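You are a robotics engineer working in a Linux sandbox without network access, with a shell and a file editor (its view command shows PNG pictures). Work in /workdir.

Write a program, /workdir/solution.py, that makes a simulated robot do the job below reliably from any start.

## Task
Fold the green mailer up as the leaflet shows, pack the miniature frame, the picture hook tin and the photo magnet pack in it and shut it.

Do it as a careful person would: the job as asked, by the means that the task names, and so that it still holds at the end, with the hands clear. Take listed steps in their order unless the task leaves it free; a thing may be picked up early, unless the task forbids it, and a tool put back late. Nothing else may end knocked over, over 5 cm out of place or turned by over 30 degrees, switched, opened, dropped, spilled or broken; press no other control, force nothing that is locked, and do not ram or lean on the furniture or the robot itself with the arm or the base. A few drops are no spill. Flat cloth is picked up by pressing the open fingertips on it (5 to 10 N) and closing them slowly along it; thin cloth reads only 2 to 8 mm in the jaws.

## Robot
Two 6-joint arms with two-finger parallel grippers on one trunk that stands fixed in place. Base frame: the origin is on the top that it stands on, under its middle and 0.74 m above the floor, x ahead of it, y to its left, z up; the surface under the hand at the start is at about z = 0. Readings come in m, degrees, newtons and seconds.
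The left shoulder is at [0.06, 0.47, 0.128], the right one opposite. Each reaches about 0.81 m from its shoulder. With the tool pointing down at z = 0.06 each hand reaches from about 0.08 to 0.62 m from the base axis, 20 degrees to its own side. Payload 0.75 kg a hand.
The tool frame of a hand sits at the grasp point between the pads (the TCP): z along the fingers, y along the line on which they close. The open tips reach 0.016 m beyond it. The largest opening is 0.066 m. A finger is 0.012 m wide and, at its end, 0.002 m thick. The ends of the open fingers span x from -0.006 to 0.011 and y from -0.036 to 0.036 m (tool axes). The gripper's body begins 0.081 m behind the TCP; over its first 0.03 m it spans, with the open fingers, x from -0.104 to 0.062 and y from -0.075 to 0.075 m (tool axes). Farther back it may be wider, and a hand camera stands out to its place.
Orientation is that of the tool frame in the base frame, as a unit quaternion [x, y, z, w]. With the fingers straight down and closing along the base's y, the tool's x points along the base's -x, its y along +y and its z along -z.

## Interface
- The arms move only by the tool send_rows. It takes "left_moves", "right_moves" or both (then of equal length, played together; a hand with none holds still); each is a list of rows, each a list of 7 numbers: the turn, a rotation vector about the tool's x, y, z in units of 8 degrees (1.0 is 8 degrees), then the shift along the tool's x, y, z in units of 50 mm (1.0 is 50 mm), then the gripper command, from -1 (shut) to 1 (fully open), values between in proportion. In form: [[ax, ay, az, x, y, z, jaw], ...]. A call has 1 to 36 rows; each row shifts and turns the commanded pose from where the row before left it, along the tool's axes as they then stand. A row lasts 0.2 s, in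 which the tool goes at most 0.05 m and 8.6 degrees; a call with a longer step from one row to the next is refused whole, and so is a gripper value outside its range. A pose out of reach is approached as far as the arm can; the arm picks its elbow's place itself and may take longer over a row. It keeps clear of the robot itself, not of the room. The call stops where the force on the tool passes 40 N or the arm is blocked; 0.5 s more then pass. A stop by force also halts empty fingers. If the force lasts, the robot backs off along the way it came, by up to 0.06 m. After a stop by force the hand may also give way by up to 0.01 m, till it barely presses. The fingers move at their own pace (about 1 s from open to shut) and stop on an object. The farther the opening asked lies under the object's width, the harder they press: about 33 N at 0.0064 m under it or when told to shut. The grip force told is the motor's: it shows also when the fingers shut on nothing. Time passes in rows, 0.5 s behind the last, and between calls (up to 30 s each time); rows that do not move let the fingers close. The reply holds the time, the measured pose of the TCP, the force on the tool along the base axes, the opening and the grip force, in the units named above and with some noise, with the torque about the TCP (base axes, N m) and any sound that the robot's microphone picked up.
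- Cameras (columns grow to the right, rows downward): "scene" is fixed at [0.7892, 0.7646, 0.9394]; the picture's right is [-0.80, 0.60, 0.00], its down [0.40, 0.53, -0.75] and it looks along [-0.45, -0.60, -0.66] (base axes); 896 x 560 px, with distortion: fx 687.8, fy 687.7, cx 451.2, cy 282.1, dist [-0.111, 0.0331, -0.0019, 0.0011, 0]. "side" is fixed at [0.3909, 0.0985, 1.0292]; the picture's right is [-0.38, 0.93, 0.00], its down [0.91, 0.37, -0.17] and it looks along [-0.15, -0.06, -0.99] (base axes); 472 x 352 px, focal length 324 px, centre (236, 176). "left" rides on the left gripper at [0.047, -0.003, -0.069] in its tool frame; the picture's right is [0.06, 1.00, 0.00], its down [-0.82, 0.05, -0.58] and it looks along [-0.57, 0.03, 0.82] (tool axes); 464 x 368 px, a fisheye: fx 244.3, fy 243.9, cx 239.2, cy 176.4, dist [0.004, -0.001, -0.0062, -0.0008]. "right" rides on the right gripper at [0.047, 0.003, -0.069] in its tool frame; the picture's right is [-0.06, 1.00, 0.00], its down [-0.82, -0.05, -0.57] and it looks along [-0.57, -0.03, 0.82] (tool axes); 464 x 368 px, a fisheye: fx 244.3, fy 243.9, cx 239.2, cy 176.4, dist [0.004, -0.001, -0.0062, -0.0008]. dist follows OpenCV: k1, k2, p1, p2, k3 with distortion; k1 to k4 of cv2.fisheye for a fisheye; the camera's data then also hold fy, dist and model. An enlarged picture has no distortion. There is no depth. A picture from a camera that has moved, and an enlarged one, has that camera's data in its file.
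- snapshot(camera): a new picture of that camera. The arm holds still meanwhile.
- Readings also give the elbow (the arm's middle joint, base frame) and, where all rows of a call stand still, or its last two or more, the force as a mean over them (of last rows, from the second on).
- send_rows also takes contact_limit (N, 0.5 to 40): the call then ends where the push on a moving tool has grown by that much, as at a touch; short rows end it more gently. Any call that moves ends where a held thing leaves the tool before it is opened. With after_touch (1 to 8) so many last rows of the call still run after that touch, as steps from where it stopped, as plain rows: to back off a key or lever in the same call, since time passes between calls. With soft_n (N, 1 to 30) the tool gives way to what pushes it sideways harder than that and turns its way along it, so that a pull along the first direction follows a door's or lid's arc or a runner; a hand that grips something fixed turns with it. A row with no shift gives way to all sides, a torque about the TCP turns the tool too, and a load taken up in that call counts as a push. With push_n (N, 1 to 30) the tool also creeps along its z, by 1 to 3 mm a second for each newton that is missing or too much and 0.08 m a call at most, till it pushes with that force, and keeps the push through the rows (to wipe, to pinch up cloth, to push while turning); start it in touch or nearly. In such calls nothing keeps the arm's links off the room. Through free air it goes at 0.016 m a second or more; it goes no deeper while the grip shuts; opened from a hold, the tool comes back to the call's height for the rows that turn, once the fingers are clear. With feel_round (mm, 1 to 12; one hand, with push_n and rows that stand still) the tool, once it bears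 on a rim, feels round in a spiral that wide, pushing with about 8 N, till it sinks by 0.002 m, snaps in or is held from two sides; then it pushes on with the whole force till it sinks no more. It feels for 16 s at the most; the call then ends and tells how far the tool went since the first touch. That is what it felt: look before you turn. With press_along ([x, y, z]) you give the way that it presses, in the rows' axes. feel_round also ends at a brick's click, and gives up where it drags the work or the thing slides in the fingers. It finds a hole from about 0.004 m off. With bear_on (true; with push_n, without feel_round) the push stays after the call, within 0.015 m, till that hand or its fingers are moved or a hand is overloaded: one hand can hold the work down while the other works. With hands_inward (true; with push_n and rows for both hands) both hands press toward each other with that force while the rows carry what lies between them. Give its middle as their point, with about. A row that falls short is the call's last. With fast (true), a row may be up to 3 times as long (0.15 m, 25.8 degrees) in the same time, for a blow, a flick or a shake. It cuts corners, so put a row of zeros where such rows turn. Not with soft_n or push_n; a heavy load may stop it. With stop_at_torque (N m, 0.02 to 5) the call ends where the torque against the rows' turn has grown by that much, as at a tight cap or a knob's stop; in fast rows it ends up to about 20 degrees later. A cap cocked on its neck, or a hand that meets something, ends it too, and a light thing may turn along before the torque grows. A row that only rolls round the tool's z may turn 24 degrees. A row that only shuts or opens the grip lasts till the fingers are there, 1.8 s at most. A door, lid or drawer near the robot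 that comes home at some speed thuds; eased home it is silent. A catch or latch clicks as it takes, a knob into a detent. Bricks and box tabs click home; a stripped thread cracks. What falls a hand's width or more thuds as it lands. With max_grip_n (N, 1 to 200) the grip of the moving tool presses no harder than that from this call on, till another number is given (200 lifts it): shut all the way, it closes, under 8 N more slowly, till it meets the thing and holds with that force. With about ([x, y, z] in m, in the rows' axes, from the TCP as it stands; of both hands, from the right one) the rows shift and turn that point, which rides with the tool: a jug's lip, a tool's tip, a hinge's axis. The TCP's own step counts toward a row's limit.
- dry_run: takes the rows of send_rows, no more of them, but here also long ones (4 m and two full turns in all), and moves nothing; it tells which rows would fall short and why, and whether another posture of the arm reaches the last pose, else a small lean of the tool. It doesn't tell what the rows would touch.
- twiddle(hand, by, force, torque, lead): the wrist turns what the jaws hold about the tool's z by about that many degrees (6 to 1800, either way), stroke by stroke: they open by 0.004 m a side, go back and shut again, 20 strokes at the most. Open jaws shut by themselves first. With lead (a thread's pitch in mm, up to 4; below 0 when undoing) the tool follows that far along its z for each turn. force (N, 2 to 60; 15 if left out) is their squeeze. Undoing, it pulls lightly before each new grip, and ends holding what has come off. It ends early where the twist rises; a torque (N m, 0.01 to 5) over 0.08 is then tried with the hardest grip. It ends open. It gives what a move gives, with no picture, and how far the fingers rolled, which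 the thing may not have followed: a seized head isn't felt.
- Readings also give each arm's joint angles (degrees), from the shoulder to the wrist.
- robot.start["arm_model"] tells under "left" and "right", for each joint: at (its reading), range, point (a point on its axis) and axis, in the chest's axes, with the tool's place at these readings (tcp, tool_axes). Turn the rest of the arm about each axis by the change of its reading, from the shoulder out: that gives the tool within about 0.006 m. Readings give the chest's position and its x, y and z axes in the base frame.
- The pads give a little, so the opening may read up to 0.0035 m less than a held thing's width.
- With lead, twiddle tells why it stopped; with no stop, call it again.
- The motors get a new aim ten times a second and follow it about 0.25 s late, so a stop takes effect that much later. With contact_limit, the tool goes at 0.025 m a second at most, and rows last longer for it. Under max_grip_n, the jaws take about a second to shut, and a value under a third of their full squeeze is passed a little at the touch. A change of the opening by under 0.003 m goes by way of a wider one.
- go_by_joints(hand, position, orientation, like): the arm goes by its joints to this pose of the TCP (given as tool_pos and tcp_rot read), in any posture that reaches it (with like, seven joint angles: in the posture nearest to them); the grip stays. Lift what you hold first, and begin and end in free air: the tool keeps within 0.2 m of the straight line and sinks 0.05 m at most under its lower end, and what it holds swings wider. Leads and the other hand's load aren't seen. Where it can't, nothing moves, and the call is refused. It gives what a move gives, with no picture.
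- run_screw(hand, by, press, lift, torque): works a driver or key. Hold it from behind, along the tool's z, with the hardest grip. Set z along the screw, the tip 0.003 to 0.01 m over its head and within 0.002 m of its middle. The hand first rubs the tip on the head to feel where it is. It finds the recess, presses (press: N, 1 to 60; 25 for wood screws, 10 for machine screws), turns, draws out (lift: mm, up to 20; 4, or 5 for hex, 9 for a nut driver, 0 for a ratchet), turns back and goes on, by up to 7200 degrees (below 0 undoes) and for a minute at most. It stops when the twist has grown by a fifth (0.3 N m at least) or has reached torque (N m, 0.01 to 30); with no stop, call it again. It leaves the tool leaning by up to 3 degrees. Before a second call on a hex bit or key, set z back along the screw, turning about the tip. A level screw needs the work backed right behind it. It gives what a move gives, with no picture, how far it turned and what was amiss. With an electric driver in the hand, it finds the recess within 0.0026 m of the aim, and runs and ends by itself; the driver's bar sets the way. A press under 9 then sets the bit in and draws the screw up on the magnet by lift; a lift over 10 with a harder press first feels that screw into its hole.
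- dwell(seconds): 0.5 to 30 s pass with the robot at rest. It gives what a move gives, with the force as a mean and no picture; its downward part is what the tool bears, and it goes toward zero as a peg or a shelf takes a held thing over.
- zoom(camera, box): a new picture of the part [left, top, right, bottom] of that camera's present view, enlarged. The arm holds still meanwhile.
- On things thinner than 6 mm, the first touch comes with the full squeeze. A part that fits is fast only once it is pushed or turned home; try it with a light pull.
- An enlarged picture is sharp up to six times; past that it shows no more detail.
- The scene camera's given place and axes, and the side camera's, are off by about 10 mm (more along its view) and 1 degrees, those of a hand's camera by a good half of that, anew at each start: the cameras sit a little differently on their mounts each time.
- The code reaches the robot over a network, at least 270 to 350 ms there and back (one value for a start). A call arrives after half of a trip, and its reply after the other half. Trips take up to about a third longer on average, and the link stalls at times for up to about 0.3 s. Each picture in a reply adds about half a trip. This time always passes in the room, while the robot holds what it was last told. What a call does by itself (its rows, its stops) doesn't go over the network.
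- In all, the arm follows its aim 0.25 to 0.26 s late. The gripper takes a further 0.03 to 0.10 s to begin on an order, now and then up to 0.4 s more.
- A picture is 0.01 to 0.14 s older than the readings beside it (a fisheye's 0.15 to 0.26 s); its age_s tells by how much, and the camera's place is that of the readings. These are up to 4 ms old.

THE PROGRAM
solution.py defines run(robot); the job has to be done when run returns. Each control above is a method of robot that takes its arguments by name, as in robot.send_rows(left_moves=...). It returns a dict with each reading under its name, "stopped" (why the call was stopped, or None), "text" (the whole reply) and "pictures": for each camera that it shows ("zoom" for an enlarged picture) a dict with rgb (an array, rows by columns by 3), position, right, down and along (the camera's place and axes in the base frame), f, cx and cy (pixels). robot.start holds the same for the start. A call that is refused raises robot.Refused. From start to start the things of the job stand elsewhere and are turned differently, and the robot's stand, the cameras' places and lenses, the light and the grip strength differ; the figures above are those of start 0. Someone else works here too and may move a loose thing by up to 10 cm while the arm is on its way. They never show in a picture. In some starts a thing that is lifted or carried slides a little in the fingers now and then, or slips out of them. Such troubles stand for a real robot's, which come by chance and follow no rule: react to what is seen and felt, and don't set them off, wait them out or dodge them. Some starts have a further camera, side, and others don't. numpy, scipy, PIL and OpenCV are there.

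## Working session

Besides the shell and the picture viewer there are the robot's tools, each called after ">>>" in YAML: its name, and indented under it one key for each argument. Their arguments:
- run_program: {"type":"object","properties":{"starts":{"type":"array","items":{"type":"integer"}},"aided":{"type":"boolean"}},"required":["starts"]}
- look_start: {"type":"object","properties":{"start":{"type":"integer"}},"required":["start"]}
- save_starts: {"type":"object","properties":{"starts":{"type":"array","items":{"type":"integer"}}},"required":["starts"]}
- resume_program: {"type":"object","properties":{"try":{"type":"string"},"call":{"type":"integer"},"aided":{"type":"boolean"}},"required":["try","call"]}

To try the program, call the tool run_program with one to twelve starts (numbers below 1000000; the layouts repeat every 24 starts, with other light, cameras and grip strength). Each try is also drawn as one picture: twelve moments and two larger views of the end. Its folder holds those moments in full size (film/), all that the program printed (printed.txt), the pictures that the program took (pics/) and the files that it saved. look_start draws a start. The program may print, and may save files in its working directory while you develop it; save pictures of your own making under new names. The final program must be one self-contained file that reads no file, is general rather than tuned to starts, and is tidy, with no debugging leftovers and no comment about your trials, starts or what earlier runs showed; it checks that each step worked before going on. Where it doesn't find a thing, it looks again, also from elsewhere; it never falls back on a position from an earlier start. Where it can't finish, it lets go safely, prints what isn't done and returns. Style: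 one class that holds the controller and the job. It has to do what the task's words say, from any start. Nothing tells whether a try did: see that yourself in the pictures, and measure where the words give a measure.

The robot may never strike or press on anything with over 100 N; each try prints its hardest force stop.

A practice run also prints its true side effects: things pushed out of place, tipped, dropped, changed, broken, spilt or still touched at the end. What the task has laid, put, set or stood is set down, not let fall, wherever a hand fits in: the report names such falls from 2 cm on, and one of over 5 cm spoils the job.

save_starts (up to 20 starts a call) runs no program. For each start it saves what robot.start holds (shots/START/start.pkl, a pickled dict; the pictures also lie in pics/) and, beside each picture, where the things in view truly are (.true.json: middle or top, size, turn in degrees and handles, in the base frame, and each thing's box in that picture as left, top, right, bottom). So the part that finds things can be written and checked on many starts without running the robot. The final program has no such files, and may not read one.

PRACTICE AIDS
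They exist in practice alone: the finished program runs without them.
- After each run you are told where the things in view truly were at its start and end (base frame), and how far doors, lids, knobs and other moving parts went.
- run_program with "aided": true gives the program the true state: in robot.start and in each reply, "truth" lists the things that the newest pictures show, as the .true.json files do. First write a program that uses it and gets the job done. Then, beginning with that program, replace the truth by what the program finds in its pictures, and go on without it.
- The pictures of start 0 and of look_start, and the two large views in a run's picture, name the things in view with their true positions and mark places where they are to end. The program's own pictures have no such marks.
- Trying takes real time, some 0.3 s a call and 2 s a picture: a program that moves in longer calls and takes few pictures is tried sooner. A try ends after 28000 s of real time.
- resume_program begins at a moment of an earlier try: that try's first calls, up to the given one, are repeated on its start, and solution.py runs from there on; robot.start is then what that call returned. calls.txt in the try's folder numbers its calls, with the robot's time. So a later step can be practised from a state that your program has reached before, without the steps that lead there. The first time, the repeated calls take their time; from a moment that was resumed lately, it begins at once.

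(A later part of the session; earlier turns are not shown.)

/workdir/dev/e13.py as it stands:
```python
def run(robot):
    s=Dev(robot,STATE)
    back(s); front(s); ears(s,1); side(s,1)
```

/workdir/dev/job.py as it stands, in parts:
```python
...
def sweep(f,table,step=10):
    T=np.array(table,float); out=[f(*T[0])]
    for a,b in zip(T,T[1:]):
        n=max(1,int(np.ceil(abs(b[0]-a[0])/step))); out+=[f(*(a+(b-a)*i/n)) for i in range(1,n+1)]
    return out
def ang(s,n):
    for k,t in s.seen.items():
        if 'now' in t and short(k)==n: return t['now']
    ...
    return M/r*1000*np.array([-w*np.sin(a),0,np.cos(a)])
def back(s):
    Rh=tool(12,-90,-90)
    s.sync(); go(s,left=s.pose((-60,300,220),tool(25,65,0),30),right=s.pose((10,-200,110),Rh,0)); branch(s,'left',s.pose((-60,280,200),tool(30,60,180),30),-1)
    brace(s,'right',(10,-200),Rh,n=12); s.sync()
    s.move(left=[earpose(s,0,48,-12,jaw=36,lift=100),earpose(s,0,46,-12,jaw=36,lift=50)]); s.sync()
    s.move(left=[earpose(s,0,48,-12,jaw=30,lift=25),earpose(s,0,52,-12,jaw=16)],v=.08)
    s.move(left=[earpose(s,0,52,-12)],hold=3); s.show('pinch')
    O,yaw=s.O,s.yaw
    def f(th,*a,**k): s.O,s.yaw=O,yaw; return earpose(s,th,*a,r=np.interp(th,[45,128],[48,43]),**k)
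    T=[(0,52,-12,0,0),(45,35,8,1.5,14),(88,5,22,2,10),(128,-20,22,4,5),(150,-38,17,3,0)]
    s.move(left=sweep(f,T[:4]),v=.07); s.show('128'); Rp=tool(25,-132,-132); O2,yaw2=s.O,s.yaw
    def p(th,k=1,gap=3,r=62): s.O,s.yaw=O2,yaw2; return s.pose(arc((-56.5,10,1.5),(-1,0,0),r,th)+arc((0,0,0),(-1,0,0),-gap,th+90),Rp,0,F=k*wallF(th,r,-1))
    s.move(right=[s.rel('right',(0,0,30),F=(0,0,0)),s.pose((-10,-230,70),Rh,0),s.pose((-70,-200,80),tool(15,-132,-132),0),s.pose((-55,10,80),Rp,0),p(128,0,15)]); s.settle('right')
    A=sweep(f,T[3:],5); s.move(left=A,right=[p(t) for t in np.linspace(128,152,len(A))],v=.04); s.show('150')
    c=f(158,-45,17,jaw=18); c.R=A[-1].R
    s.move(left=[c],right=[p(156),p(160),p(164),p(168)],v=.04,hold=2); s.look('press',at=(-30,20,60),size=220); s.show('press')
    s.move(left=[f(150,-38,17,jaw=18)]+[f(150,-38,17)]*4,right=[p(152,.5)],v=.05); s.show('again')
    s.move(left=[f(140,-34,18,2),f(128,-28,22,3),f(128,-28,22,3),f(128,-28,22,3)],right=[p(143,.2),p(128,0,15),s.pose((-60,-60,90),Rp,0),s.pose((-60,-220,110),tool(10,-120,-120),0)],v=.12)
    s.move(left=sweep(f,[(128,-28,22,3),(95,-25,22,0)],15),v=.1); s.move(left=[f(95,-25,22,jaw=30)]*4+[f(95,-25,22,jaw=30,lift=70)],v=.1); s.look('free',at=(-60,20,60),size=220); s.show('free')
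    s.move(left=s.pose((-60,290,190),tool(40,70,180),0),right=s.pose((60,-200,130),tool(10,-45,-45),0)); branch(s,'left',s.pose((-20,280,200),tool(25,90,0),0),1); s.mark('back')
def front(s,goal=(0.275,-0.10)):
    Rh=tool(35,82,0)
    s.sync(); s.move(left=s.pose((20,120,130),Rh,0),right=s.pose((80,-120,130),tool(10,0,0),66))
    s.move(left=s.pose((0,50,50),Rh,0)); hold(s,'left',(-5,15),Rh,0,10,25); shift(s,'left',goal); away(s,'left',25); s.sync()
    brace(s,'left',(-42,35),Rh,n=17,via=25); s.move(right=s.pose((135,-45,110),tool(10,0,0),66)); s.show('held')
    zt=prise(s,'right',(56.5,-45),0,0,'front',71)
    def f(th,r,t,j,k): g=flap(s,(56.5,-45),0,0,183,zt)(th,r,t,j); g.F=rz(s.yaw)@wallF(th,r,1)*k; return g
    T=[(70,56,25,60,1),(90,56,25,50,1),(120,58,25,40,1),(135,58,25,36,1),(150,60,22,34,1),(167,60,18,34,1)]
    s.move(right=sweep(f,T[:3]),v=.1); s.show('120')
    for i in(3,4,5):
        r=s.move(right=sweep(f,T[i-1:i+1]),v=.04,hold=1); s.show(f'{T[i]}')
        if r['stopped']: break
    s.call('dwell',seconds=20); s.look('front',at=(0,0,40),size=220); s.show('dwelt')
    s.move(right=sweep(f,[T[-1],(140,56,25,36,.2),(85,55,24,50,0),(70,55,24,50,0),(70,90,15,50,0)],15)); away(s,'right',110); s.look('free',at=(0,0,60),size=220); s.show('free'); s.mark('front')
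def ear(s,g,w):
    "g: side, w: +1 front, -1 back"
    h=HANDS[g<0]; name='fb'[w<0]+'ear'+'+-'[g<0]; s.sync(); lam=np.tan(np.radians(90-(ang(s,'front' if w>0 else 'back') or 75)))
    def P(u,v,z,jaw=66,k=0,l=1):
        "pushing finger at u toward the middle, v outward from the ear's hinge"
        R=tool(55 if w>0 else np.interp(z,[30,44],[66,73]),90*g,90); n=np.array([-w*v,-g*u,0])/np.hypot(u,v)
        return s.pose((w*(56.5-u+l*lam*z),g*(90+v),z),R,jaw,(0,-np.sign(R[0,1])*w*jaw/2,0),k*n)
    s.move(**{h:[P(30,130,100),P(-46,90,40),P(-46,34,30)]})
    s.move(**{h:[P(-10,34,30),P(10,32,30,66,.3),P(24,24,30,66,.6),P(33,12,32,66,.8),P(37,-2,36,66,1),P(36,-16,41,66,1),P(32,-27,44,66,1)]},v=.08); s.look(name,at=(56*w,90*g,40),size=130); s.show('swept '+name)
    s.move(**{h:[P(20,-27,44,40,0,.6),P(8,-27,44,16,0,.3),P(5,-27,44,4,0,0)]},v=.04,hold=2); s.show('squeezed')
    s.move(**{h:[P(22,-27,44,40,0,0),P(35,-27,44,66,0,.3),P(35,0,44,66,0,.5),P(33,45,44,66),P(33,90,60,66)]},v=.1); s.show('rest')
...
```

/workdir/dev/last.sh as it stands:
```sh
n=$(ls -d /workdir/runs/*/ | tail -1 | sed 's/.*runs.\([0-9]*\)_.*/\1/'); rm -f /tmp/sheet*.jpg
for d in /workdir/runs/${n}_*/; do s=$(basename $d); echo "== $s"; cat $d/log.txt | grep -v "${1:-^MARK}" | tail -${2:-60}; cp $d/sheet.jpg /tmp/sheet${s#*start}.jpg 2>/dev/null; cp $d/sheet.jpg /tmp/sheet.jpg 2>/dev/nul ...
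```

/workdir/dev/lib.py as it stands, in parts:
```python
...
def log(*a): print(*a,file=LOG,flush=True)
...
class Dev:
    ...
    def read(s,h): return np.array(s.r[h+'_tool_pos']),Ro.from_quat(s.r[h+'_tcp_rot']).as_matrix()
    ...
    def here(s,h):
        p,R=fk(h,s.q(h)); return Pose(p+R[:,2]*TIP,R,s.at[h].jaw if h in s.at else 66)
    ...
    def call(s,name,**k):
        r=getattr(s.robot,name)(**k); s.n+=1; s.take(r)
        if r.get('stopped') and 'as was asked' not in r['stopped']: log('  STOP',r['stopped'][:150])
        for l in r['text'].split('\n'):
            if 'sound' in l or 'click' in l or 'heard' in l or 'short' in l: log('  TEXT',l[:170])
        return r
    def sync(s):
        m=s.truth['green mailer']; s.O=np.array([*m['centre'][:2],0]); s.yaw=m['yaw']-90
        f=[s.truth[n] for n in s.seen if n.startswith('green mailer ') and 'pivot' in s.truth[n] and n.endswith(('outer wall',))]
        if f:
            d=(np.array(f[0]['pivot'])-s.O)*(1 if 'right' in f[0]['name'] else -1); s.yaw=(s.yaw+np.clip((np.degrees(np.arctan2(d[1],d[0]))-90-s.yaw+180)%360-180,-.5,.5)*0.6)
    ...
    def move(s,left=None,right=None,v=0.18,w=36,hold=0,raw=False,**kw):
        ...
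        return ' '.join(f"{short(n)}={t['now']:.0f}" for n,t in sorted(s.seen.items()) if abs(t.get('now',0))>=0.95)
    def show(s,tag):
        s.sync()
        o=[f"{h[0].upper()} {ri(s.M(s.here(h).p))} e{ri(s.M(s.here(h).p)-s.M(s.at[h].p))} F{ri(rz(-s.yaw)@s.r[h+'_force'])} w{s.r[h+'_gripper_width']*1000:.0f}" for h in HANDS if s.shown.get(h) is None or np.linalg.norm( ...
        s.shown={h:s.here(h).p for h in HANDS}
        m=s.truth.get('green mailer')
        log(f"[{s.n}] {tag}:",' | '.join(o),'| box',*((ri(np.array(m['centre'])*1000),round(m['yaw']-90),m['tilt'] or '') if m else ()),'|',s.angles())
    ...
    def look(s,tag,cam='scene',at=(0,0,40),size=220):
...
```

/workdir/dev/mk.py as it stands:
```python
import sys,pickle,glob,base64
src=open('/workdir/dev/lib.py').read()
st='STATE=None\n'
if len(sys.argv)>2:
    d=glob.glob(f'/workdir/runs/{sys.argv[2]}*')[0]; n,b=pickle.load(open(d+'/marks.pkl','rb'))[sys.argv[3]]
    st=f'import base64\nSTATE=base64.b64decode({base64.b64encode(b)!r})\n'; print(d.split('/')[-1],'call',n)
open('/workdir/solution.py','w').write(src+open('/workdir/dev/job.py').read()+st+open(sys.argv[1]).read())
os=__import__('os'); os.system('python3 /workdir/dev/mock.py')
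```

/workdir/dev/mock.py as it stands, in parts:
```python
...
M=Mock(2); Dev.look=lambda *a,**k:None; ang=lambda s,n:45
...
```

View /workdir/start0/pics/000_scene.png

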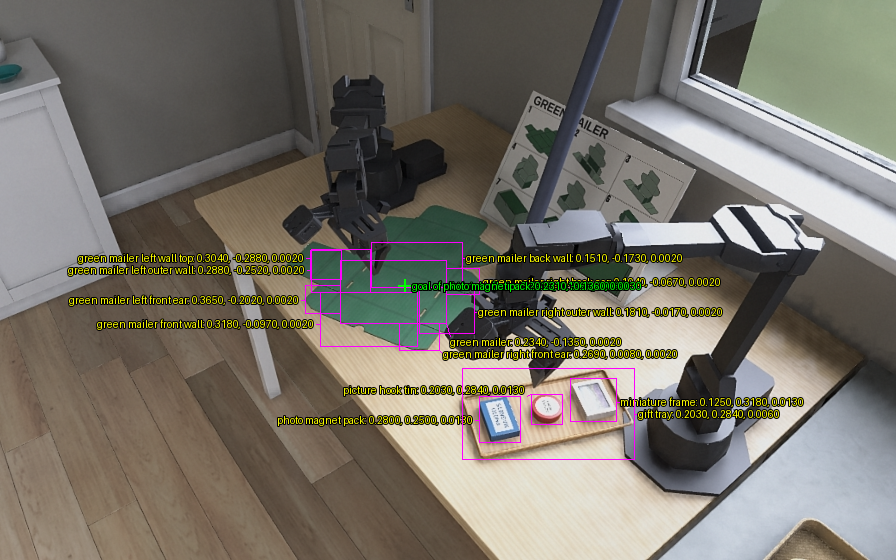

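```bash
cd /workdir; bash dev/last.sh '^MARK' 70
```

```text
== 056_start2
branch [40,3,94,-150,-81,1] [40,5,95,-150,-81,1]
[74] pinch: L [-101,101,15] e[3,0,3] F[-5,9,2] w2 | R [11,-201,4] e[-2,-4,0] F[4,1,7] w0 | box [321,-146,3] -5 1 | bear+=51
[75] 128: L [-40,100,36] e[-1,1,-2] F[-2,1,-3] w2 | R [9,-201,4] e[-4,-2,0] F[2,1,7] w0 | box [325,-144,2] -6  | back=130 bear-=-1 fear-=1 bear+=-21
[77] 150: L [-35,101,30] e[-3,2,0] F[-8,13,7] w2 | R [-13,6,35] e[0,-4,2] F[-7,-7,24] w0 | box [335,-144,2] -2  | back=145 bear-=-12 bear+=-36
  STOP stopped in row 5 (right hand): the force on the tool passed its limit at 40 N (the readings are from after the stop); the commanded pose is now the me
[79] press: L [-28,95,32] e[0,0,0] F[-2,1,-1] w18 | R [-11,5,33] e[0,0,0] F[-2,-2,5] w0 | box [336,-143,2] -2  | back=148 bear-=-28 bear+=-34
[80] again: L [-29,101,33] e[4,3,3] F[4,-3,-1] w2 | box [336,-143,2] -2  | back=148 bear-=-28 bear+=-37
[84] free: L [-85,162,79] e[2,1,3] F[4,-6,-5] w30 | R [-42,-212,109] e[-3,2,-1] F[3,2,-1] w0 | box [313,-151,2] -9  | bear-=-12 bear+=-5
branch [41,5,90,22,72,28] [41,5,91,22,72,28]
[93] slide: L [-9,22,9] e[0,0,0] F[9,-9,10] w0 | R [112,-152,132] e[0,0,0] F[-1,0,-1] w66 | box [287,-113,2] -9  | back=80 bear-=-12 fear-=1 bear+=-5
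[94] slide: L [-10,24,8] e[0,0,0] F[8,-6,9] w0 | box [272,-102,2] -8  | back=78 bear-=-12 bear+=-5
[98] held: L [-41,34,8] e[0,6,0] F[2,-6,14] w0 | R [133,-47,114] e[-4,2,4] F[-7,-8,-2] w66 | box [266,-97,2] -7  | back=63 bear-=-10 bear+=-5
   t8 D6 a0.2 x0 4.4 z 0.8 x -0.1 dz -0.2 f[15,3,0]
   t20 D6 a1.0 x0 3.6 z 1.4 x -0.2 dz -0.4 f[14,3,-2]
[107] prise: L [-40,34,8] e[-5,5,1] F[-3,0,20] w0 | R [62,-37,67] e[0,3,1] F[12,8,-2] w66 | box [259,-99,7] -11 5 | back=63 front=48 bear-=-8 outer-=1 bear+=-5 outer+=2
[108] 120: R [10,-44,67] e[-1,1,5] F[10,9,0] w40 | box [259,-99,5] -11 4 | back=64 front=118 bear-=-9 bear+=-5 outer+=1
[109] (135, 58, 25, 36, 1): R [-1,-45,57] e[-2,0,4] F[8,6,0] w36 | box [259,-99,4] -11 2 | back=63 front=132 bear-=-9 bear+=-5
[110] (150, 60, 22, 34, 1): R [-5,-48,44] e[6,-3,3] F[5,8,10] w34 | box [259,-99,2] -11  | back=61 front=142 bear-=-9 fear-=-14 bear+=-5 fear+=-14
[111] (167, 60, 18, 34, 1): R [-1,-50,30] e[17,-5,7] F[2,3,24] w33 | box [259,-99,2] -11  | back=61 front=150 bear-=-9 fear-=-38 bear+=-5 fear+=-38
[113] dwelt: R [-4,-51,24] e[13,-6,0] F[2,5,12] w34 | box [259,-99,2] -11  | back=61 front=160 bear-=-9 fear-=-73 bear+=-5 fear+=-73
[116] free: R [62,-43,114] e[-3,1,4] F[1,0,2] w50 | box [259,-100,2] -11  | back=61 front=96 bear-=-9 fear-=-42 bear+=-5 fear+=-42
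branch [32,14,101,-117,-59,79] [32,15,102,-117,-59,78]
[124] swept fear+: L [117,25,48] e[-1,1,4] F[-2,8,2] w66 | R [19,-29,3] e[-12,-5,-8] F[-2,1,4] w0 | box [227,-113,2] 21  | back=67 front=96 bear-=-9 fear-=-42 bear+=-5 fear+=-50
[125] squeezed: L [68,63,43] e[7,4,-1] F[2,-7,-6] w4 | box [225,-115,2] 25  | back=67 front=100 bear-=-9 fear-=-42 bear+=-5 fear+=12
[126] rest: L [109,168,56] e[2,4,-4] F[-3,-6,-5] w66 | box [221,-122,2] 39  | back=69 front=96 bear-=-9 fear-=-42 fear+=-6
  TEXT left hand out of reach, approached as far as the arm can: row 4 (row 4: the arm would meet the robot's body; short by 0.013 m and 1.0 degrees)
  TEXT left hand out of reach, approached as far as the arm can: row 1 (row 1: the arm would meet the robot's body; short by 0.015 m and 2.0 degrees)
[129] swept bear+: L [5,195,77] e[0,0,0] F[5,2,3] w66 | R [21,-33,4] e[0,0,0] F[-2,0,2] w0 | box [222,-122,2] 39  | back=69 front=96 bear-=-9 fear-=-42 bear+=-4 fear+=-6
  TEXT left hand out of reach, approached as far as the arm can: row 1 (row 1: the arm would meet the robot's body; short by 0.01 m and 1.0 degrees)
[130] squeezed:  | box [222,-122,2] 39  | back=69 front=96 bear-=-9 fear-=-42 bear+=-4 fear+=-6
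  TEXT left hand out of reach, approached as far as the arm can: row 2 (row 2: the arm would meet the robot's body; short by 0.018 m and 1.0 degrees)
[131] rest: L [-2,177,75] e[0,0,0] F[3,4,2] w40 | box [222,-122,2] 39  | back=69 front=96 bear-=-9 fear-=-42 bear+=-4 fear+=-6
[133] ears: L [-1,231,169] e[-1,1,-1] F[-1,-2,-5] w66 | R [25,-37,4] e[-7,-9,-7] F[-3,0,2] w0 | box [222,-122,2] 39  | back=69 front=96 bear-=-9 fear-=-42 fear+=-6
branch [91,6,95,-7,71,132] [91,6,96,-7,71,132]
   t8 D10 a0.0 x0 5.1 z 2.8 x -0.9 dz -0.0 f[2,10,2]
   t20 D10 a0.1 x0 4.7 z 2.4 x 1.9 dz 0.4 f[2,8,6]
[143] prise: L [2,147,125] e[2,0,7] F[5,6,-2] w66 | R [24,-29,3] e[-10,-1,-8] F[-3,2,4] w0 | box [221,-124,2] 39  | back=69 front=96 bear-=-9 fear-=-42 bear+=-4 fear+=-6
   t8 D10 a0.1 x0 6.7 z 2.5 x -0.6 dz 0.4 f[1,10,8]
   t20 D10 a0.1 x0 6.2 z 2.7 x 6.1 dz 0.2 f[2,9,6]
[152] prise: L [4,146,127] e[3,1,8] F[4,6,-1] w66 | R [22,-18,3] e[-11,1,-8] F[0,3,4] w0 | box [227,-129,2] 38  | back=69 front=96 bear-=-9 fear-=-41 bear+=-4 fear+=-6
   t8 D10 a0.1 x0 8.6 z 3.2 x -0.6 dz -0.1 f[1,5,1]
   t20 D10 a0.1 x0 4.4 z 2.8 x -0.0 dz 0.1 f[0,2,3]
[161] prise: L [2,147,126] e[2,1,7] F[4,8,-1] w66 | box [232,-133,2] 37  | back=69 front=96 bear-=-9 fear-=-41 bear+=-4 fear+=-6
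   t8 D10 a0.5 x0 7.8 z 3.1 x -0.2 dz 0.3 f[4,7,2]
   t20 D10 a0.2 x0 5.3 z 2.8 x 5.7 dz 0.1 f[1,10,7]
[170] prise: L [2,148,127] e[2,0,8] F[4,7,-1] w66 | R [20,-3,3] e[-9,-3,-8] F[0,0,7] w0 | box [241,-142,2] 36  | back=70 front=95 bear-=-9 fear-=-41 bear+=-4 fear+=-6
   t8 D10 a0.3 x0 7.8 z 3.2 x -0.4 dz -0.1 f[3,9,4]
   t20 D10 a0.3 x0 4.1 z 3.1 x 2.7 dz -0.1 f[3,11,9]
[179] prise: L [1,146,125] e[2,0,6] F[4,7,-1] w66 | R [20,3,3] e[-10,-1,-8] F[-1,2,6] w0 | box [242,-145,2] 35  | back=70 front=95 bear-=-9 fear-=-41 bear+=-4 fear+=-6
   t8 D10 a0.0 x0 5.2 z 2.9 x -0.7 dz 0.1 f[-1,4,2]
   t20 D10 a0.7 x0 4.6 z 2.7 x 7.0 dz 0.4 f[0,7,7]
[188] prise: L [2,146,126] e[2,2,7] F[4,6,-1] w66 | box [244,-148,2] 35  | back=70 front=95 bear-=-9 fear-=-41 bear+=-4 fear+=-6
```

```bash
cd /workdir
python3 - <<'E'
import re
s=open('dev/job.py').read()
s=s.replace('''def back(s):''','''def creep(s,h,name,p,th,goal,other=None):
    for i in range(10):
        s.call('dwell',seconds=2); f=s.r[h+'_force'][2]; log(f'   creep cmd {th} a {ang(s,name)} f {f:.0f} tip {s.M(s.here(h).p).round(1)}')
        if (ang(s,name) or 0)>=goal: break
        if f<24: th+=min(4,(27-f)/2.5); s.move(**{h:[p(th)]},v=.04)
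    return th
def back(s):''')
s=s.replace('''    s.move(left=[c],right=[p(156),p(160),p(164),p(168)],v=.04,hold=2); s.look('press',at=(-30,20,60),size=220); s.show('press')
''','''    s.move(left=[c],right=[p(153)],v=.04,hold=2); creep(s,'right','back',p,153,153); s.look('press',at=(-30,20,60),size=220); s.show('press')
''')
s=s.replace('''    T=[(70,56,25,60,1),(90,56,25,50,1),(120,58,25,40,1),(135,58,25,36,1),(150,60,22,34,1),(167,60,18,34,1)]
    s.move(right=sweep(f,T[:3]),v=.1); s.show('120')
    for i in(3,4,5):
        r=s.move(right=sweep(f,T[i-1:i+1]),v=.04,hold=1); s.show(f'{T[i]}')
        if r['stopped']: break
    s.call('dwell',seconds=20); s.look('front',at=(0,0,40),size=220); s.show('dwelt')
''','''    T=[(70,56,25,60,1),(90,56,25,50,1),(120,58,25,40,1),(135,58,25,36,1),(150,60,22,34,1),(162,60,18,34,1)]
    s.move(right=sweep(f,T[:3]),v=.1); s.show('120')
    s.move(right=sweep(f,T[2:]),v=.05); creep(s,'right','front',lambda t:f(t,60,18,34,1),162,153); s.show('dwelt')
''')
s=s.replace('''    s.move(**{h:[P(30,130,100),P(-46,90,40),P(-46,34,30)]})
    s.move(**{h:[P(-10,34,30),P(10,32,30,66,.3)''','''    s.move(**{h:[P(30,130,100),P(-50,90,40),P(-50,20,30)]})
    s.move(**{h:[P(-35,22,30),P(-20,30,30),P(-5,35,30),P(10,32,30,66,.3)''')
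open('dev/job.py','w').write(s)
s=open('dev/lib.py').read()
s=s.replace('''    def show(s,tag):
        s.sync()
''','''    def show(s,tag):
        s.sync(); y0=getattr(s,'y0',s.yaw); s.y0=s.yaw
        if abs(y0-s.yaw)>15 and tag!='slide': s.look('spun'); s.show('spun'); raise RuntimeError('spun')
''')
open('dev/lib.py','w').write(s)
E
python3 dev/mk.py dev/e13.py 049 eared; cat dev/mock.py | head -70
```

```text
9 right {'rmin': 164} ['back:130'] [59,3,121,-12,32,163]
33 right {'rmin': 179} ['back:135'] [27,-32,140,5,64,120]
91 left {'rmin': 170, 'table': 7} ['ears:168', 'ear:156'] [74,19,138,-28,-42,11]
92 left {'table': 7} ['ears:168', 'ear:157'] [65,27,124,-40,-47,17]
93 left {'table': 8} ['ears:168', 'ear:158'] [58,30,118,-50,-46,24]
mock ok 114 calls 211 s
049_start2 call 67
"offline run of solution.py on ideal arms: reports reach, limit and singularity trouble"
import os,sys,pickle,json; os.chdir('/tmp')
exec(open('/workdir/solution.py').read())
from scipy.spatial import cKDTree
_c=open('/workdir/dev/chk.py').read(); exec(_c[_c.index('def grid'):_c.index('def pdist')])
L0=len(open('/workdir/dev/lib.py').readlines()); _h=hand(0); _r=np.random.RandomState(0); C0=np.vstack(list(_h.values())); _k=_r.rand(len(C0))<0.3; FG=(np.sign(C0[:,1])*(np.arange(len(C0))<len(_h['fing'])))[_k]; C0=C0[_k]
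def segd(P,a,b): u=np.clip((P-a)@(b-a)/((b-a)@(b-a)),0,1); return np.linalg.norm(P-a-u[:,None]*(b-a),axis=1).min()
class Mock:
    jaw={'left':66,'right':66}
    def cloud(m,h): p,R=m.P[h]; return (C0+np.outer(FG,[0,m.jaw[h]/2,0])+[0,0,15])@R.T+p*1000
    def __init__(m,st):
        m.start=pickle.load(open(f'/workdir/shots/{st}/start.pkl','rb')); m.tr=json.load(open(f'/workdir/shots/{st}/pics/000_scene.true.json'))['things']; m.start['truth']=m.tr
        m.q={h:np.delete(m.start[h+'_joint angles'],2) for h in HANDS}; m.P={h:fk(h,m.q[h]) for h in HANDS}; m.n=0; m.t=0
    def reply(m,stop=None):
        r={'time':m.t,'stopped':stop,'text':'','truth':m.tr}; m.n+=1; m.t+=1
        for h in HANDS: r.update({h+'_tool_pos':m.P[h][0],h+'_tcp_rot':Ro.from_matrix(m.P[h][1]).as_quat(),h+'_joint angles':np.insert(m.q[h],2,0),h+'_force':np.zeros(3),h+'_gripper_width':0.003})
        return r
    def send_rows(m,left_moves=None,right_moves=None,contact_limit=None,**k):
        stop=None
        Ws={h:{} for h in HANDS}
        for i in range(len(left_moves or right_moves)):
            if stop: break
            for h,rows in(('left',left_moves),('right',right_moves)):
                if not rows: continue
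                r=rows[i]; W=Ws[h]; m.jaw[h]=(r[6]+1)*33
                p,R=m.P[h]; p=p+R@np.array(r[3:6])*.05; R=R@Ro.from_rotvec(np.radians(r[:3])*8).as_matrix(); m.P[h]=(p,R); q=ik(h,p,R,m.q[h]); m.t+=0.2/(1+bool(left_moves and right_moves))
                low=lambda k,v,lim: W.__setitem__(k,min(W.get(k,999),round(v))) if v<lim else 0
                if q is None: low('unreach',0,1); continue
                rr=np.hypot(*(p-.2*R[:,2]-[.06,.47*SIDE[h],0])[:2])*1000
                low('rmin',rr,180); low('rmax-',-rr,-562); low('q5',abs(q[4]),14)
                low(f'limit{np.argmin(np.minimum(q-LO,HI-q))+1}',min((q-LO).min(),(HI-q).min()),5); m.q[h]=q
                C=m.cloud(h); J=fk(h,q,True)[2]; low('self',segd(C[C0[:,0]<-60],J[2][0]*1000,J[3][0]*1000),65)
                low('mast',(np.hypot(C[:,0],C[:,1])-np.where(C[:,2]<80,45,22)).min(),15); low('table',C[C0[:,2]<-70,2].min()+max(0,-(p+R[:,2]*TIP)[2]*1000),8)
                o=HANDS[h=='left']; low('hands',cKDTree(C).query(m.cloud(o))[0].min(),12)
                if contact_limit and (p+R[:,2]*TIP)[2]-abs(R[2,1])*(r[6]+1)*.0165<.003: stop='as was asked'
        if os.environ.get("Q"): print(m.n,{h[0]:ri(m.q[h]) for h in HANDS})
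        for h,W in Ws.items():
            if W:
                import traceback; print(m.n,h,W,[f'{f.name}:{f.lineno-L0}' for f in traceback.extract_stack()[2:-2] if f.name!='move'],ri(m.q[h]))
        return m.reply(stop)
    def go_by_joints(m,hand,position,orientation,like):
        m.P[hand]=(np.array(position),Ro.from_quat(orientation).as_matrix()); m.q[hand]=ik(hand,*m.P[hand],np.delete(like,2)); return m.reply()
    def dwell(m,seconds): return m.reply()
M=Mock(2); Dev.look=lambda *a,**k:None; ang=lambda s,n:45
def _sync(s):
    m=[t for t in M.tr if t['name']=='green mailer'][0]; s.O=np.array([*m['centre'][:2],0]); s.yaw=m['yaw']-90
def setbox(g):
    m=[t for t in M.tr if t['name']=='green mailer'][0]; m['centre']=[g[0],g[1],0.002]; m['yaw']=g[2]+90
Dev.sync=_sync; MOCK=setbox
if STATE:
    d=pickle.loads(STATE); setbox([*d['O'][:2],d['yaw']])
    for h in HANDS: M.q[h]=d['qd'][h]-d['dq'][h]; M.P[h]=d['cmd'][h]
    M.start=M.reply()
try: run(M); print('mock ok',M.n,'calls',round(M.t),'s')
except Exception as e:
    import traceback; print('MOCK FAIL',repr(e)[:200],[f'{f.name}:{f.lineno}' for f in traceback.extract_tb(e.__traceback__)[1:]])
```

>>> resume_program:
  try: "049_start2"
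  call: 67
  aided: true

```text
start 2: the program ran to its end; ended at 360 s after 126 calls; force stops 0; side effects: gift mailer is still touched; picture: runs/057_start2/film.png
truly, at the start (base frame, m): green mailer middle [0.241, -0.077, 0.002], turned 94.0 degrees; miniature frame middle [0.311, 0.467, 0.013], turned -179.0 degrees; green mailer inside top [0.237, -0.077, 0.003], turned 94.0 degrees; picture hook tin middle [0.312, 0.382, 0.013], turned -179.0 degrees; photo magnet pack middle [0.313, 0.297, 0.013], turned -179.0 degrees; green mailer left inner wall middle [0.257, -0.282, 0.002], turned to 0.0 degrees (shut 90.0, open 0.0); gift tray middle [0.312, 0.382, 0.006], turned -179.0 degrees; green mailer left wall top middle [0.254, -0.244, 0.002], turned to 0.0 degrees (shut 90.0, open 0.0); green mailer left front ear middle [0.34, -0.185, 0.002], turned to -0.0 degrees (shut 90.0, open 0.0); green mailer left outer wall middle [0.251, -0.206, 0.002], turned to -0.0 degrees (shut 90.0, open 0.0); green mailer left back ear middle [0.159, -0.199, 0.002], turned to 0.0 degrees (shut 90.0, open 0.0)
truly, at the end (base frame, m): green mailer middle [0.238, -0.098, 0.002], turned 80.0 degrees; miniature frame middle [0.311, 0.467, 0.013], turned -179.0 degrees; green mailer inside top [0.234, -0.097, 0.003], turned 80.0 degrees; picture hook tin middle [0.312, 0.382, 0.013], turned -179.0 degrees; photo magnet pack middle [0.313, 0.297, 0.013], turned -179.0 degrees; green mailer front wall middle [0.301, -0.109, 0.036], turned to 78.4 degrees (shut 90.0, open 0.0); green mailer back wall middle [0.179, -0.087, 0.037], turned to 84.3 degrees (shut 90.0, open 0.0); green mailer left outer wall middle [0.216, -0.225, 0.002], turned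 to 0.0 degrees (shut 90.0, open 0.0); green mailer left front ear middle [0.282, -0.222, 0.035], turned to -3.2 degrees (shut 90.0, open 0.0); green mailer right lid wing middle [0.189, 0.021, 0.127], turned to 1.2 degrees (shut 90.0, open 0.0); green mailer right inner wall middle [0.256, 0.008, 0.079], turned to 67.3 degrees (shut 90.0, open 0.0); green mailer right wall top middle [0.262, 0.039, 0.06], turned to 35.2 degrees (shut 90.0, open 0.0); green mailer left back ear middle [0.15, -0.198, 0.035], turned to -21.1 degrees (shut 90.0, open 0.0); green mailer right front ear middle [0.292, -0.015, 0.04], turned to 88.3 degrees (shut 90.0, open 0.0); green mailer right back ear middle [0.219, -0.003, 0.038], turned to 89.9 degrees (shut 90.0, open 0.0); green mailer lid middle [0.17, -0.086, 0.127], turned to 0.1 degrees (shut 90.0, open 0.0)
truly, parts that move: green mailer left inner wall turns from 90 (shut) to 0 (open) degrees: 0 at the start, 0 to 0.4 on the way, 0.1 at the end; green mailer left wall top turns from 90 (shut) to 0 (open) degrees: 0 at the start, -0.2 to 0.2 on the way, -0.1 at the end; green mailer left front ear turns from 90 (shut) to 0 (open) degrees: -0 at the start, -16.5 to 1.4 on the way, -3.2 at the end; green mailer left outer wall turns from 90 (shut) to 0 (open) degrees: -0 at the start, -0 to 0.4 on the way, 0 at the end; green mailer left back ear turns from 90 (shut) to 0 (open) degrees: 0 at the start, -58.6 to 0.3 on the way, -21.1 at the end; green mailer right back ear turns from 90 (shut) to 0 (open) degrees: 41.3 at the start, -58.7 to 172 on the way, 89.9 at the end; green mailer back wall turns from 90 (shut) to 0 (open) degrees: -0 at the start, -0.1 to 156.5 on the way, 84.3 at the end; green mailer right lid wing turns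 from 90 (shut) to 0 (open) degrees: 0.3 at the start, -1.7 to 1.3 on the way, 1.2 at the end
```

```bash
cd /workdir; bash dev/last.sh '^MARK' 80 | cut -c1-230
```

```text
== 057_start2
branch [40,3,94,-150,-81,1] [40,5,95,-150,-81,1]
[74] pinch: L [-101,100,15] e[3,0,3] F[-5,9,2] w2 | R [10,-201,4] e[-1,-2,0] F[5,1,7] w0 | box [321,-145,4] -5 1 | bear+=50
[75] 128: L [-40,99,35] e[-1,1,-3] F[0,0,-4] w2 | R [8,-202,4] e[-3,0,0] F[3,3,6] w0 | box [325,-142,2] -6  | back=130 bear-=-1 fear-=1 bear+=-21
[77] 150: L [-34,99,29] e[-2,2,-1] F[-6,11,6] w2 | R [-13,5,36] e[0,-4,2] F[-7,-8,22] w0 | box [336,-141,2] -2  | back=144 bear-=-11 bear+=-36
   creep cmd 153 a 150.3 f 16 tip [-1.7  6.1 29.7]
   creep cmd 157 a 156.4 f 17 tip [-1.3  5.5 23.5]
[82] press: L [-26,94,33] e[3,-2,7] F[-2,2,3] w18 | R [-12,4,24] e[-1,-4,-5] F[3,3,17] w0 | box [336,-141,2] -2  | back=156 bear-=-59 bear+=-59
[83] again: L [-29,99,30] e[6,3,0] F[8,-9,-1] w2 | R [-16,5,30] e[0,-3,-3] F[1,2,1] w0 | box [338,-140,2] -2  | back=148 bear-=-38 bear+=-37
[87] free: L [-86,157,77] e[3,1,1] F[3,-6,-4] w30 | R [-40,-216,108] e[-1,2,-2] F[3,3,0] w0 | box [315,-146,2] -9  | back=93 bear-=-28 bear+=-15
branch [40,5,90,22,73,26] [40,5,91,22,72,26]
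[96] slide: L [-7,23,9] e[0,0,0] F[9,-8,7] w0 | R [113,-148,132] e[0,0,0] F[0,-1,0] w66 | box [287,-111,1] -8  | back=84 bear-=-28 fear-=1 bear+=-15
[97] slide: L [-9,26,8] e[0,0,0] F[10,-6,10] w0 | box [271,-103,1] -8  | back=84 bear-=-28 bear+=-15
[101] held: L [-27,35,7] e[-2,6,0] F[1,-8,12] w0 | R [142,-59,114] e[-3,5,4] F[-7,-6,-3] w66 | box [250,-90,2] -2  | back=75 bear-=-21 bear+=-15 wing+=-1
   t8 D6 a0.2 x0 3.6 z 0.6 x -0.1 dz 0.1 f[17,5,0]
   t20 D6 a0.3 x0 2.7 z 1.0 x -0.1 dz 0.1 f[16,5,-2]
[110] prise: R [51,-33,69] e[-8,9,4] F[7,9,-3] w66 | box [246,-91,2] -5  | back=73 bear-=-18 bear+=-15 wing+=-2
   t8 D6 a-0.0 x0 4.4 z 0.7 x -0.5 dz 0.0 f[14,4,0]
   t20 D6 a0.6 x0 4.1 z 1.1 x 0.2 dz -0.1 f[11,4,-3]
[119] prise: R [49,-33,67] e[-9,9,2] F[7,9,-1] w66 | box [243,-93,2] -7  | back=72 bear-=-18 bear+=-15 wing+=-2
   t8 D6 a-0.0 x0 2.0 z 0.7 x -0.7 dz -0.0 f[15,5,2]
   t20 D6 a0.9 x0 2.0 z 1.2 x -0.5 dz 0.5 f[11,2,-2]
[128] prise: R [58,-38,69] e[-1,4,3] F[11,8,-2] w66 | box [239,-95,2] -9  | back=70 front=61 bear-=-15 bear+=-15 wing+=-2
[129] 120: R [7,-42,68] e[-4,3,6] F[8,9,0] w40 | box [239,-95,2] -10  | back=70 front=120 bear-=-15 bear+=-15
   creep cmd 162 a 136.3 f 25 tip [  9.  -48.6  36. ]
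   creep cmd 162 a 136.3 f 24 tip [  8.9 -48.7  35.9]
   creep cmd 163.32 a 136.4 f 36 tip [  8.9 -48.3  35.8]
   creep cmd 163.32 a 136.5 f 35 tip [  8.9 -48.3  35.7]
   creep cmd 163.32 a 136.6 f 36 tip [  9.  -48.3  35.6]
   creep cmd 163.32 a 136.6 f 35 tip [  9.  -48.4  35.5]
   creep cmd 163.32 a 136.7 f 35 tip [  9.  -48.4  35.4]
   creep cmd 163.32 a 136.7 f 34 tip [  9.  -48.4  35.3]
   creep cmd 163.32 a 136.7 f 34 tip [  9.2 -48.8  35.3]
   creep cmd 163.32 a 136.8 f 35 tip [  9.2 -48.8  35.2]
[141] dwelt: R [9,-49,35] e[26,-4,8] F[6,-2,35] w34 | box [239,-95,2] -10  | back=70 front=137 bear-=-15 fear-=-4 bear+=-15 fear+=-4
[144] free: R [63,-43,114] e[-3,1,4] F[-1,0,2] w50 | box [238,-95,2] -11  | back=70 front=81 bear-=-15 fear-=-1 bear+=-15 fear+=-1 wing+=-2
branch [33,10,107,-116,-57,77] [33,11,107,-115,-57,77]
[152] swept fear+: L [70,68,49] e[4,3,5] F[-7,6,2] w66 | R [6,-27,3] e[0,-5,0] F[2,6,13] w0 | box [237,-98,2] -10  | back=75 front=72 bear-=-21 fear-=-1 bear+=-15 fear+=134
[153] squeezed: L [53,64,48] e[0,1,4] F[8,-7,0] w6 | box [237,-98,2] -10  | back=75 front=86 bear-=-21 fear-=-16 bear+=-15 fear+=172
[154] rest: L [69,182,63] e[1,2,3] F[7,-5,-4] w66 | box [237,-98,2] -10  | back=75 front=76 bear-=-21 fear-=-3 fear+=91
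[157] swept bear+: L [-70,64,48] e[0,1,4] F[-2,5,3] w66 | box [237,-99,2] -10  | back=76 front=76 bear-=-21 fear-=-3 bear+=137 fear+=91 wing+=-1
[158] squeezed: L [-56,63,48] e[-2,0,4] F[-7,8,6] w6 | box [237,-99,2] -10  | back=91 front=76 bear-=-21 fear-=-3 bear+=172 fear+=91 wing+=1
[159] rest: L [-71,181,61] e[3,1,1] F[4,-3,-6] w66 | box [238,-99,2] -10  | back=85 front=76 bear-=-21 fear-=-3 bear+=91 fear+=91 wing+=1
[161] ears: L [-1,230,173] e[-1,0,3] F[-1,0,-4] w66 | box [238,-99,2] -10  | back=85 front=76 bear-=-21 fear-=-3 bear+=91 fear+=91 wing+=1
branch [54,5,96,8,72,41] [53,5,97,7,72,42]
   t8 D10 a0.0 x0 -1.7 z 6.0 x -10.5 dz 0.4 f[-3,6,3]
   t20 D10 a0.0 x0 3.7 z 3.6 x 0.4 dz 0.0 f[1,7,4]
[171] prise: L [-8,142,129] e[-7,-3,10] F[-5,6,-1] w66 | box [238,-98,2] -10  | back=85 front=76 bear-=-21 fear-=-3 bear+=91 fear+=91 wing+=1
   t8 D10 a0.3 x0 3.2 z 3.3 x -0.3 dz 0.3 f[-2,11,7]
   t20 D10 a0.2 x0 1.5 z 3.6 x 0.5 dz -0.0 f[-3,9,5]
[180] prise: L [-5,142,128] e[-5,-3,8] F[-6,6,-2] w66 | box [238,-98,2] -10  | back=85 front=76 bear-=-21 fear-=-3 bear+=90 fear+=91 inner+=8 wing+=1 outer+=49 top+=8
[182] raised: L [0,59,129] e[0,0,3] F[-6,9,-2] w66 | box [238,-98,2] -10  | back=85 front=76 fear-=-3 bear+=90 fear+=91 inner+=6 wing+=1 outer+=90 top+=7
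[184] rest: L [-1,251,127] e[-1,-3,2] F[7,-6,-2] w66 | box [238,-98,2] -10  | back=85 front=76 bear-=-21 fear-=-3 bear+=90 fear+=91 inner+=1 top+=1
[185] 135: L [1,89,107] e[1,-1,3] F[-5,8,1] w65 | box [238,-98,2] -10  | back=85 front=76 bear-=-21 fear-=-3 bear+=98 fear+=93 inner+=14 wing+=1 outer+=91 top+=24
[187] 180: L [0,69,76] e[0,-3,8] F[-4,7,1] w66 | box [238,-98,2] -10  | back=85 front=77 fear-=-3 bear+=91 fear+=94 inner+=16 wing+=1 outer+=89 top+=66
[188] 210: L [1,75,50] e[1,-3,8] F[-5,8,2] w66 | box [238,-98,2] -10  | back=85 front=77 bear-=-21 fear-=-3 bear+=91 fear+=90 inner+=48 wing+=1 outer+=88 top+=67
[190] down: L [4,87,36] e[4,-2,10] F[-5,11,6] w16 | box [238,-98,2] -10  | back=84 front=77 bear-=-21 fear-=-3 bear+=90 fear+=90 inner+=116 wing+=1 outer+=90 top+=57
[191] shut: L [4,91,35] e[4,1,13] F[0,2,19] w9 | box [238,-98,2] -10  | back=84 front=78 bear-=-21 fear-=-3 bear+=90 fear+=90 inner+=123 wing+=1 outer+=90 top+=56
[193] side: L [-2,178,152] e[-2,-2,2] F[7,-7,1] w31 | box [238,-98,2] -10  | back=84 front=78 bear-=-21 fear-=-3 bear+=90 fear+=88 inner+=67 wing+=1 top+=35
```

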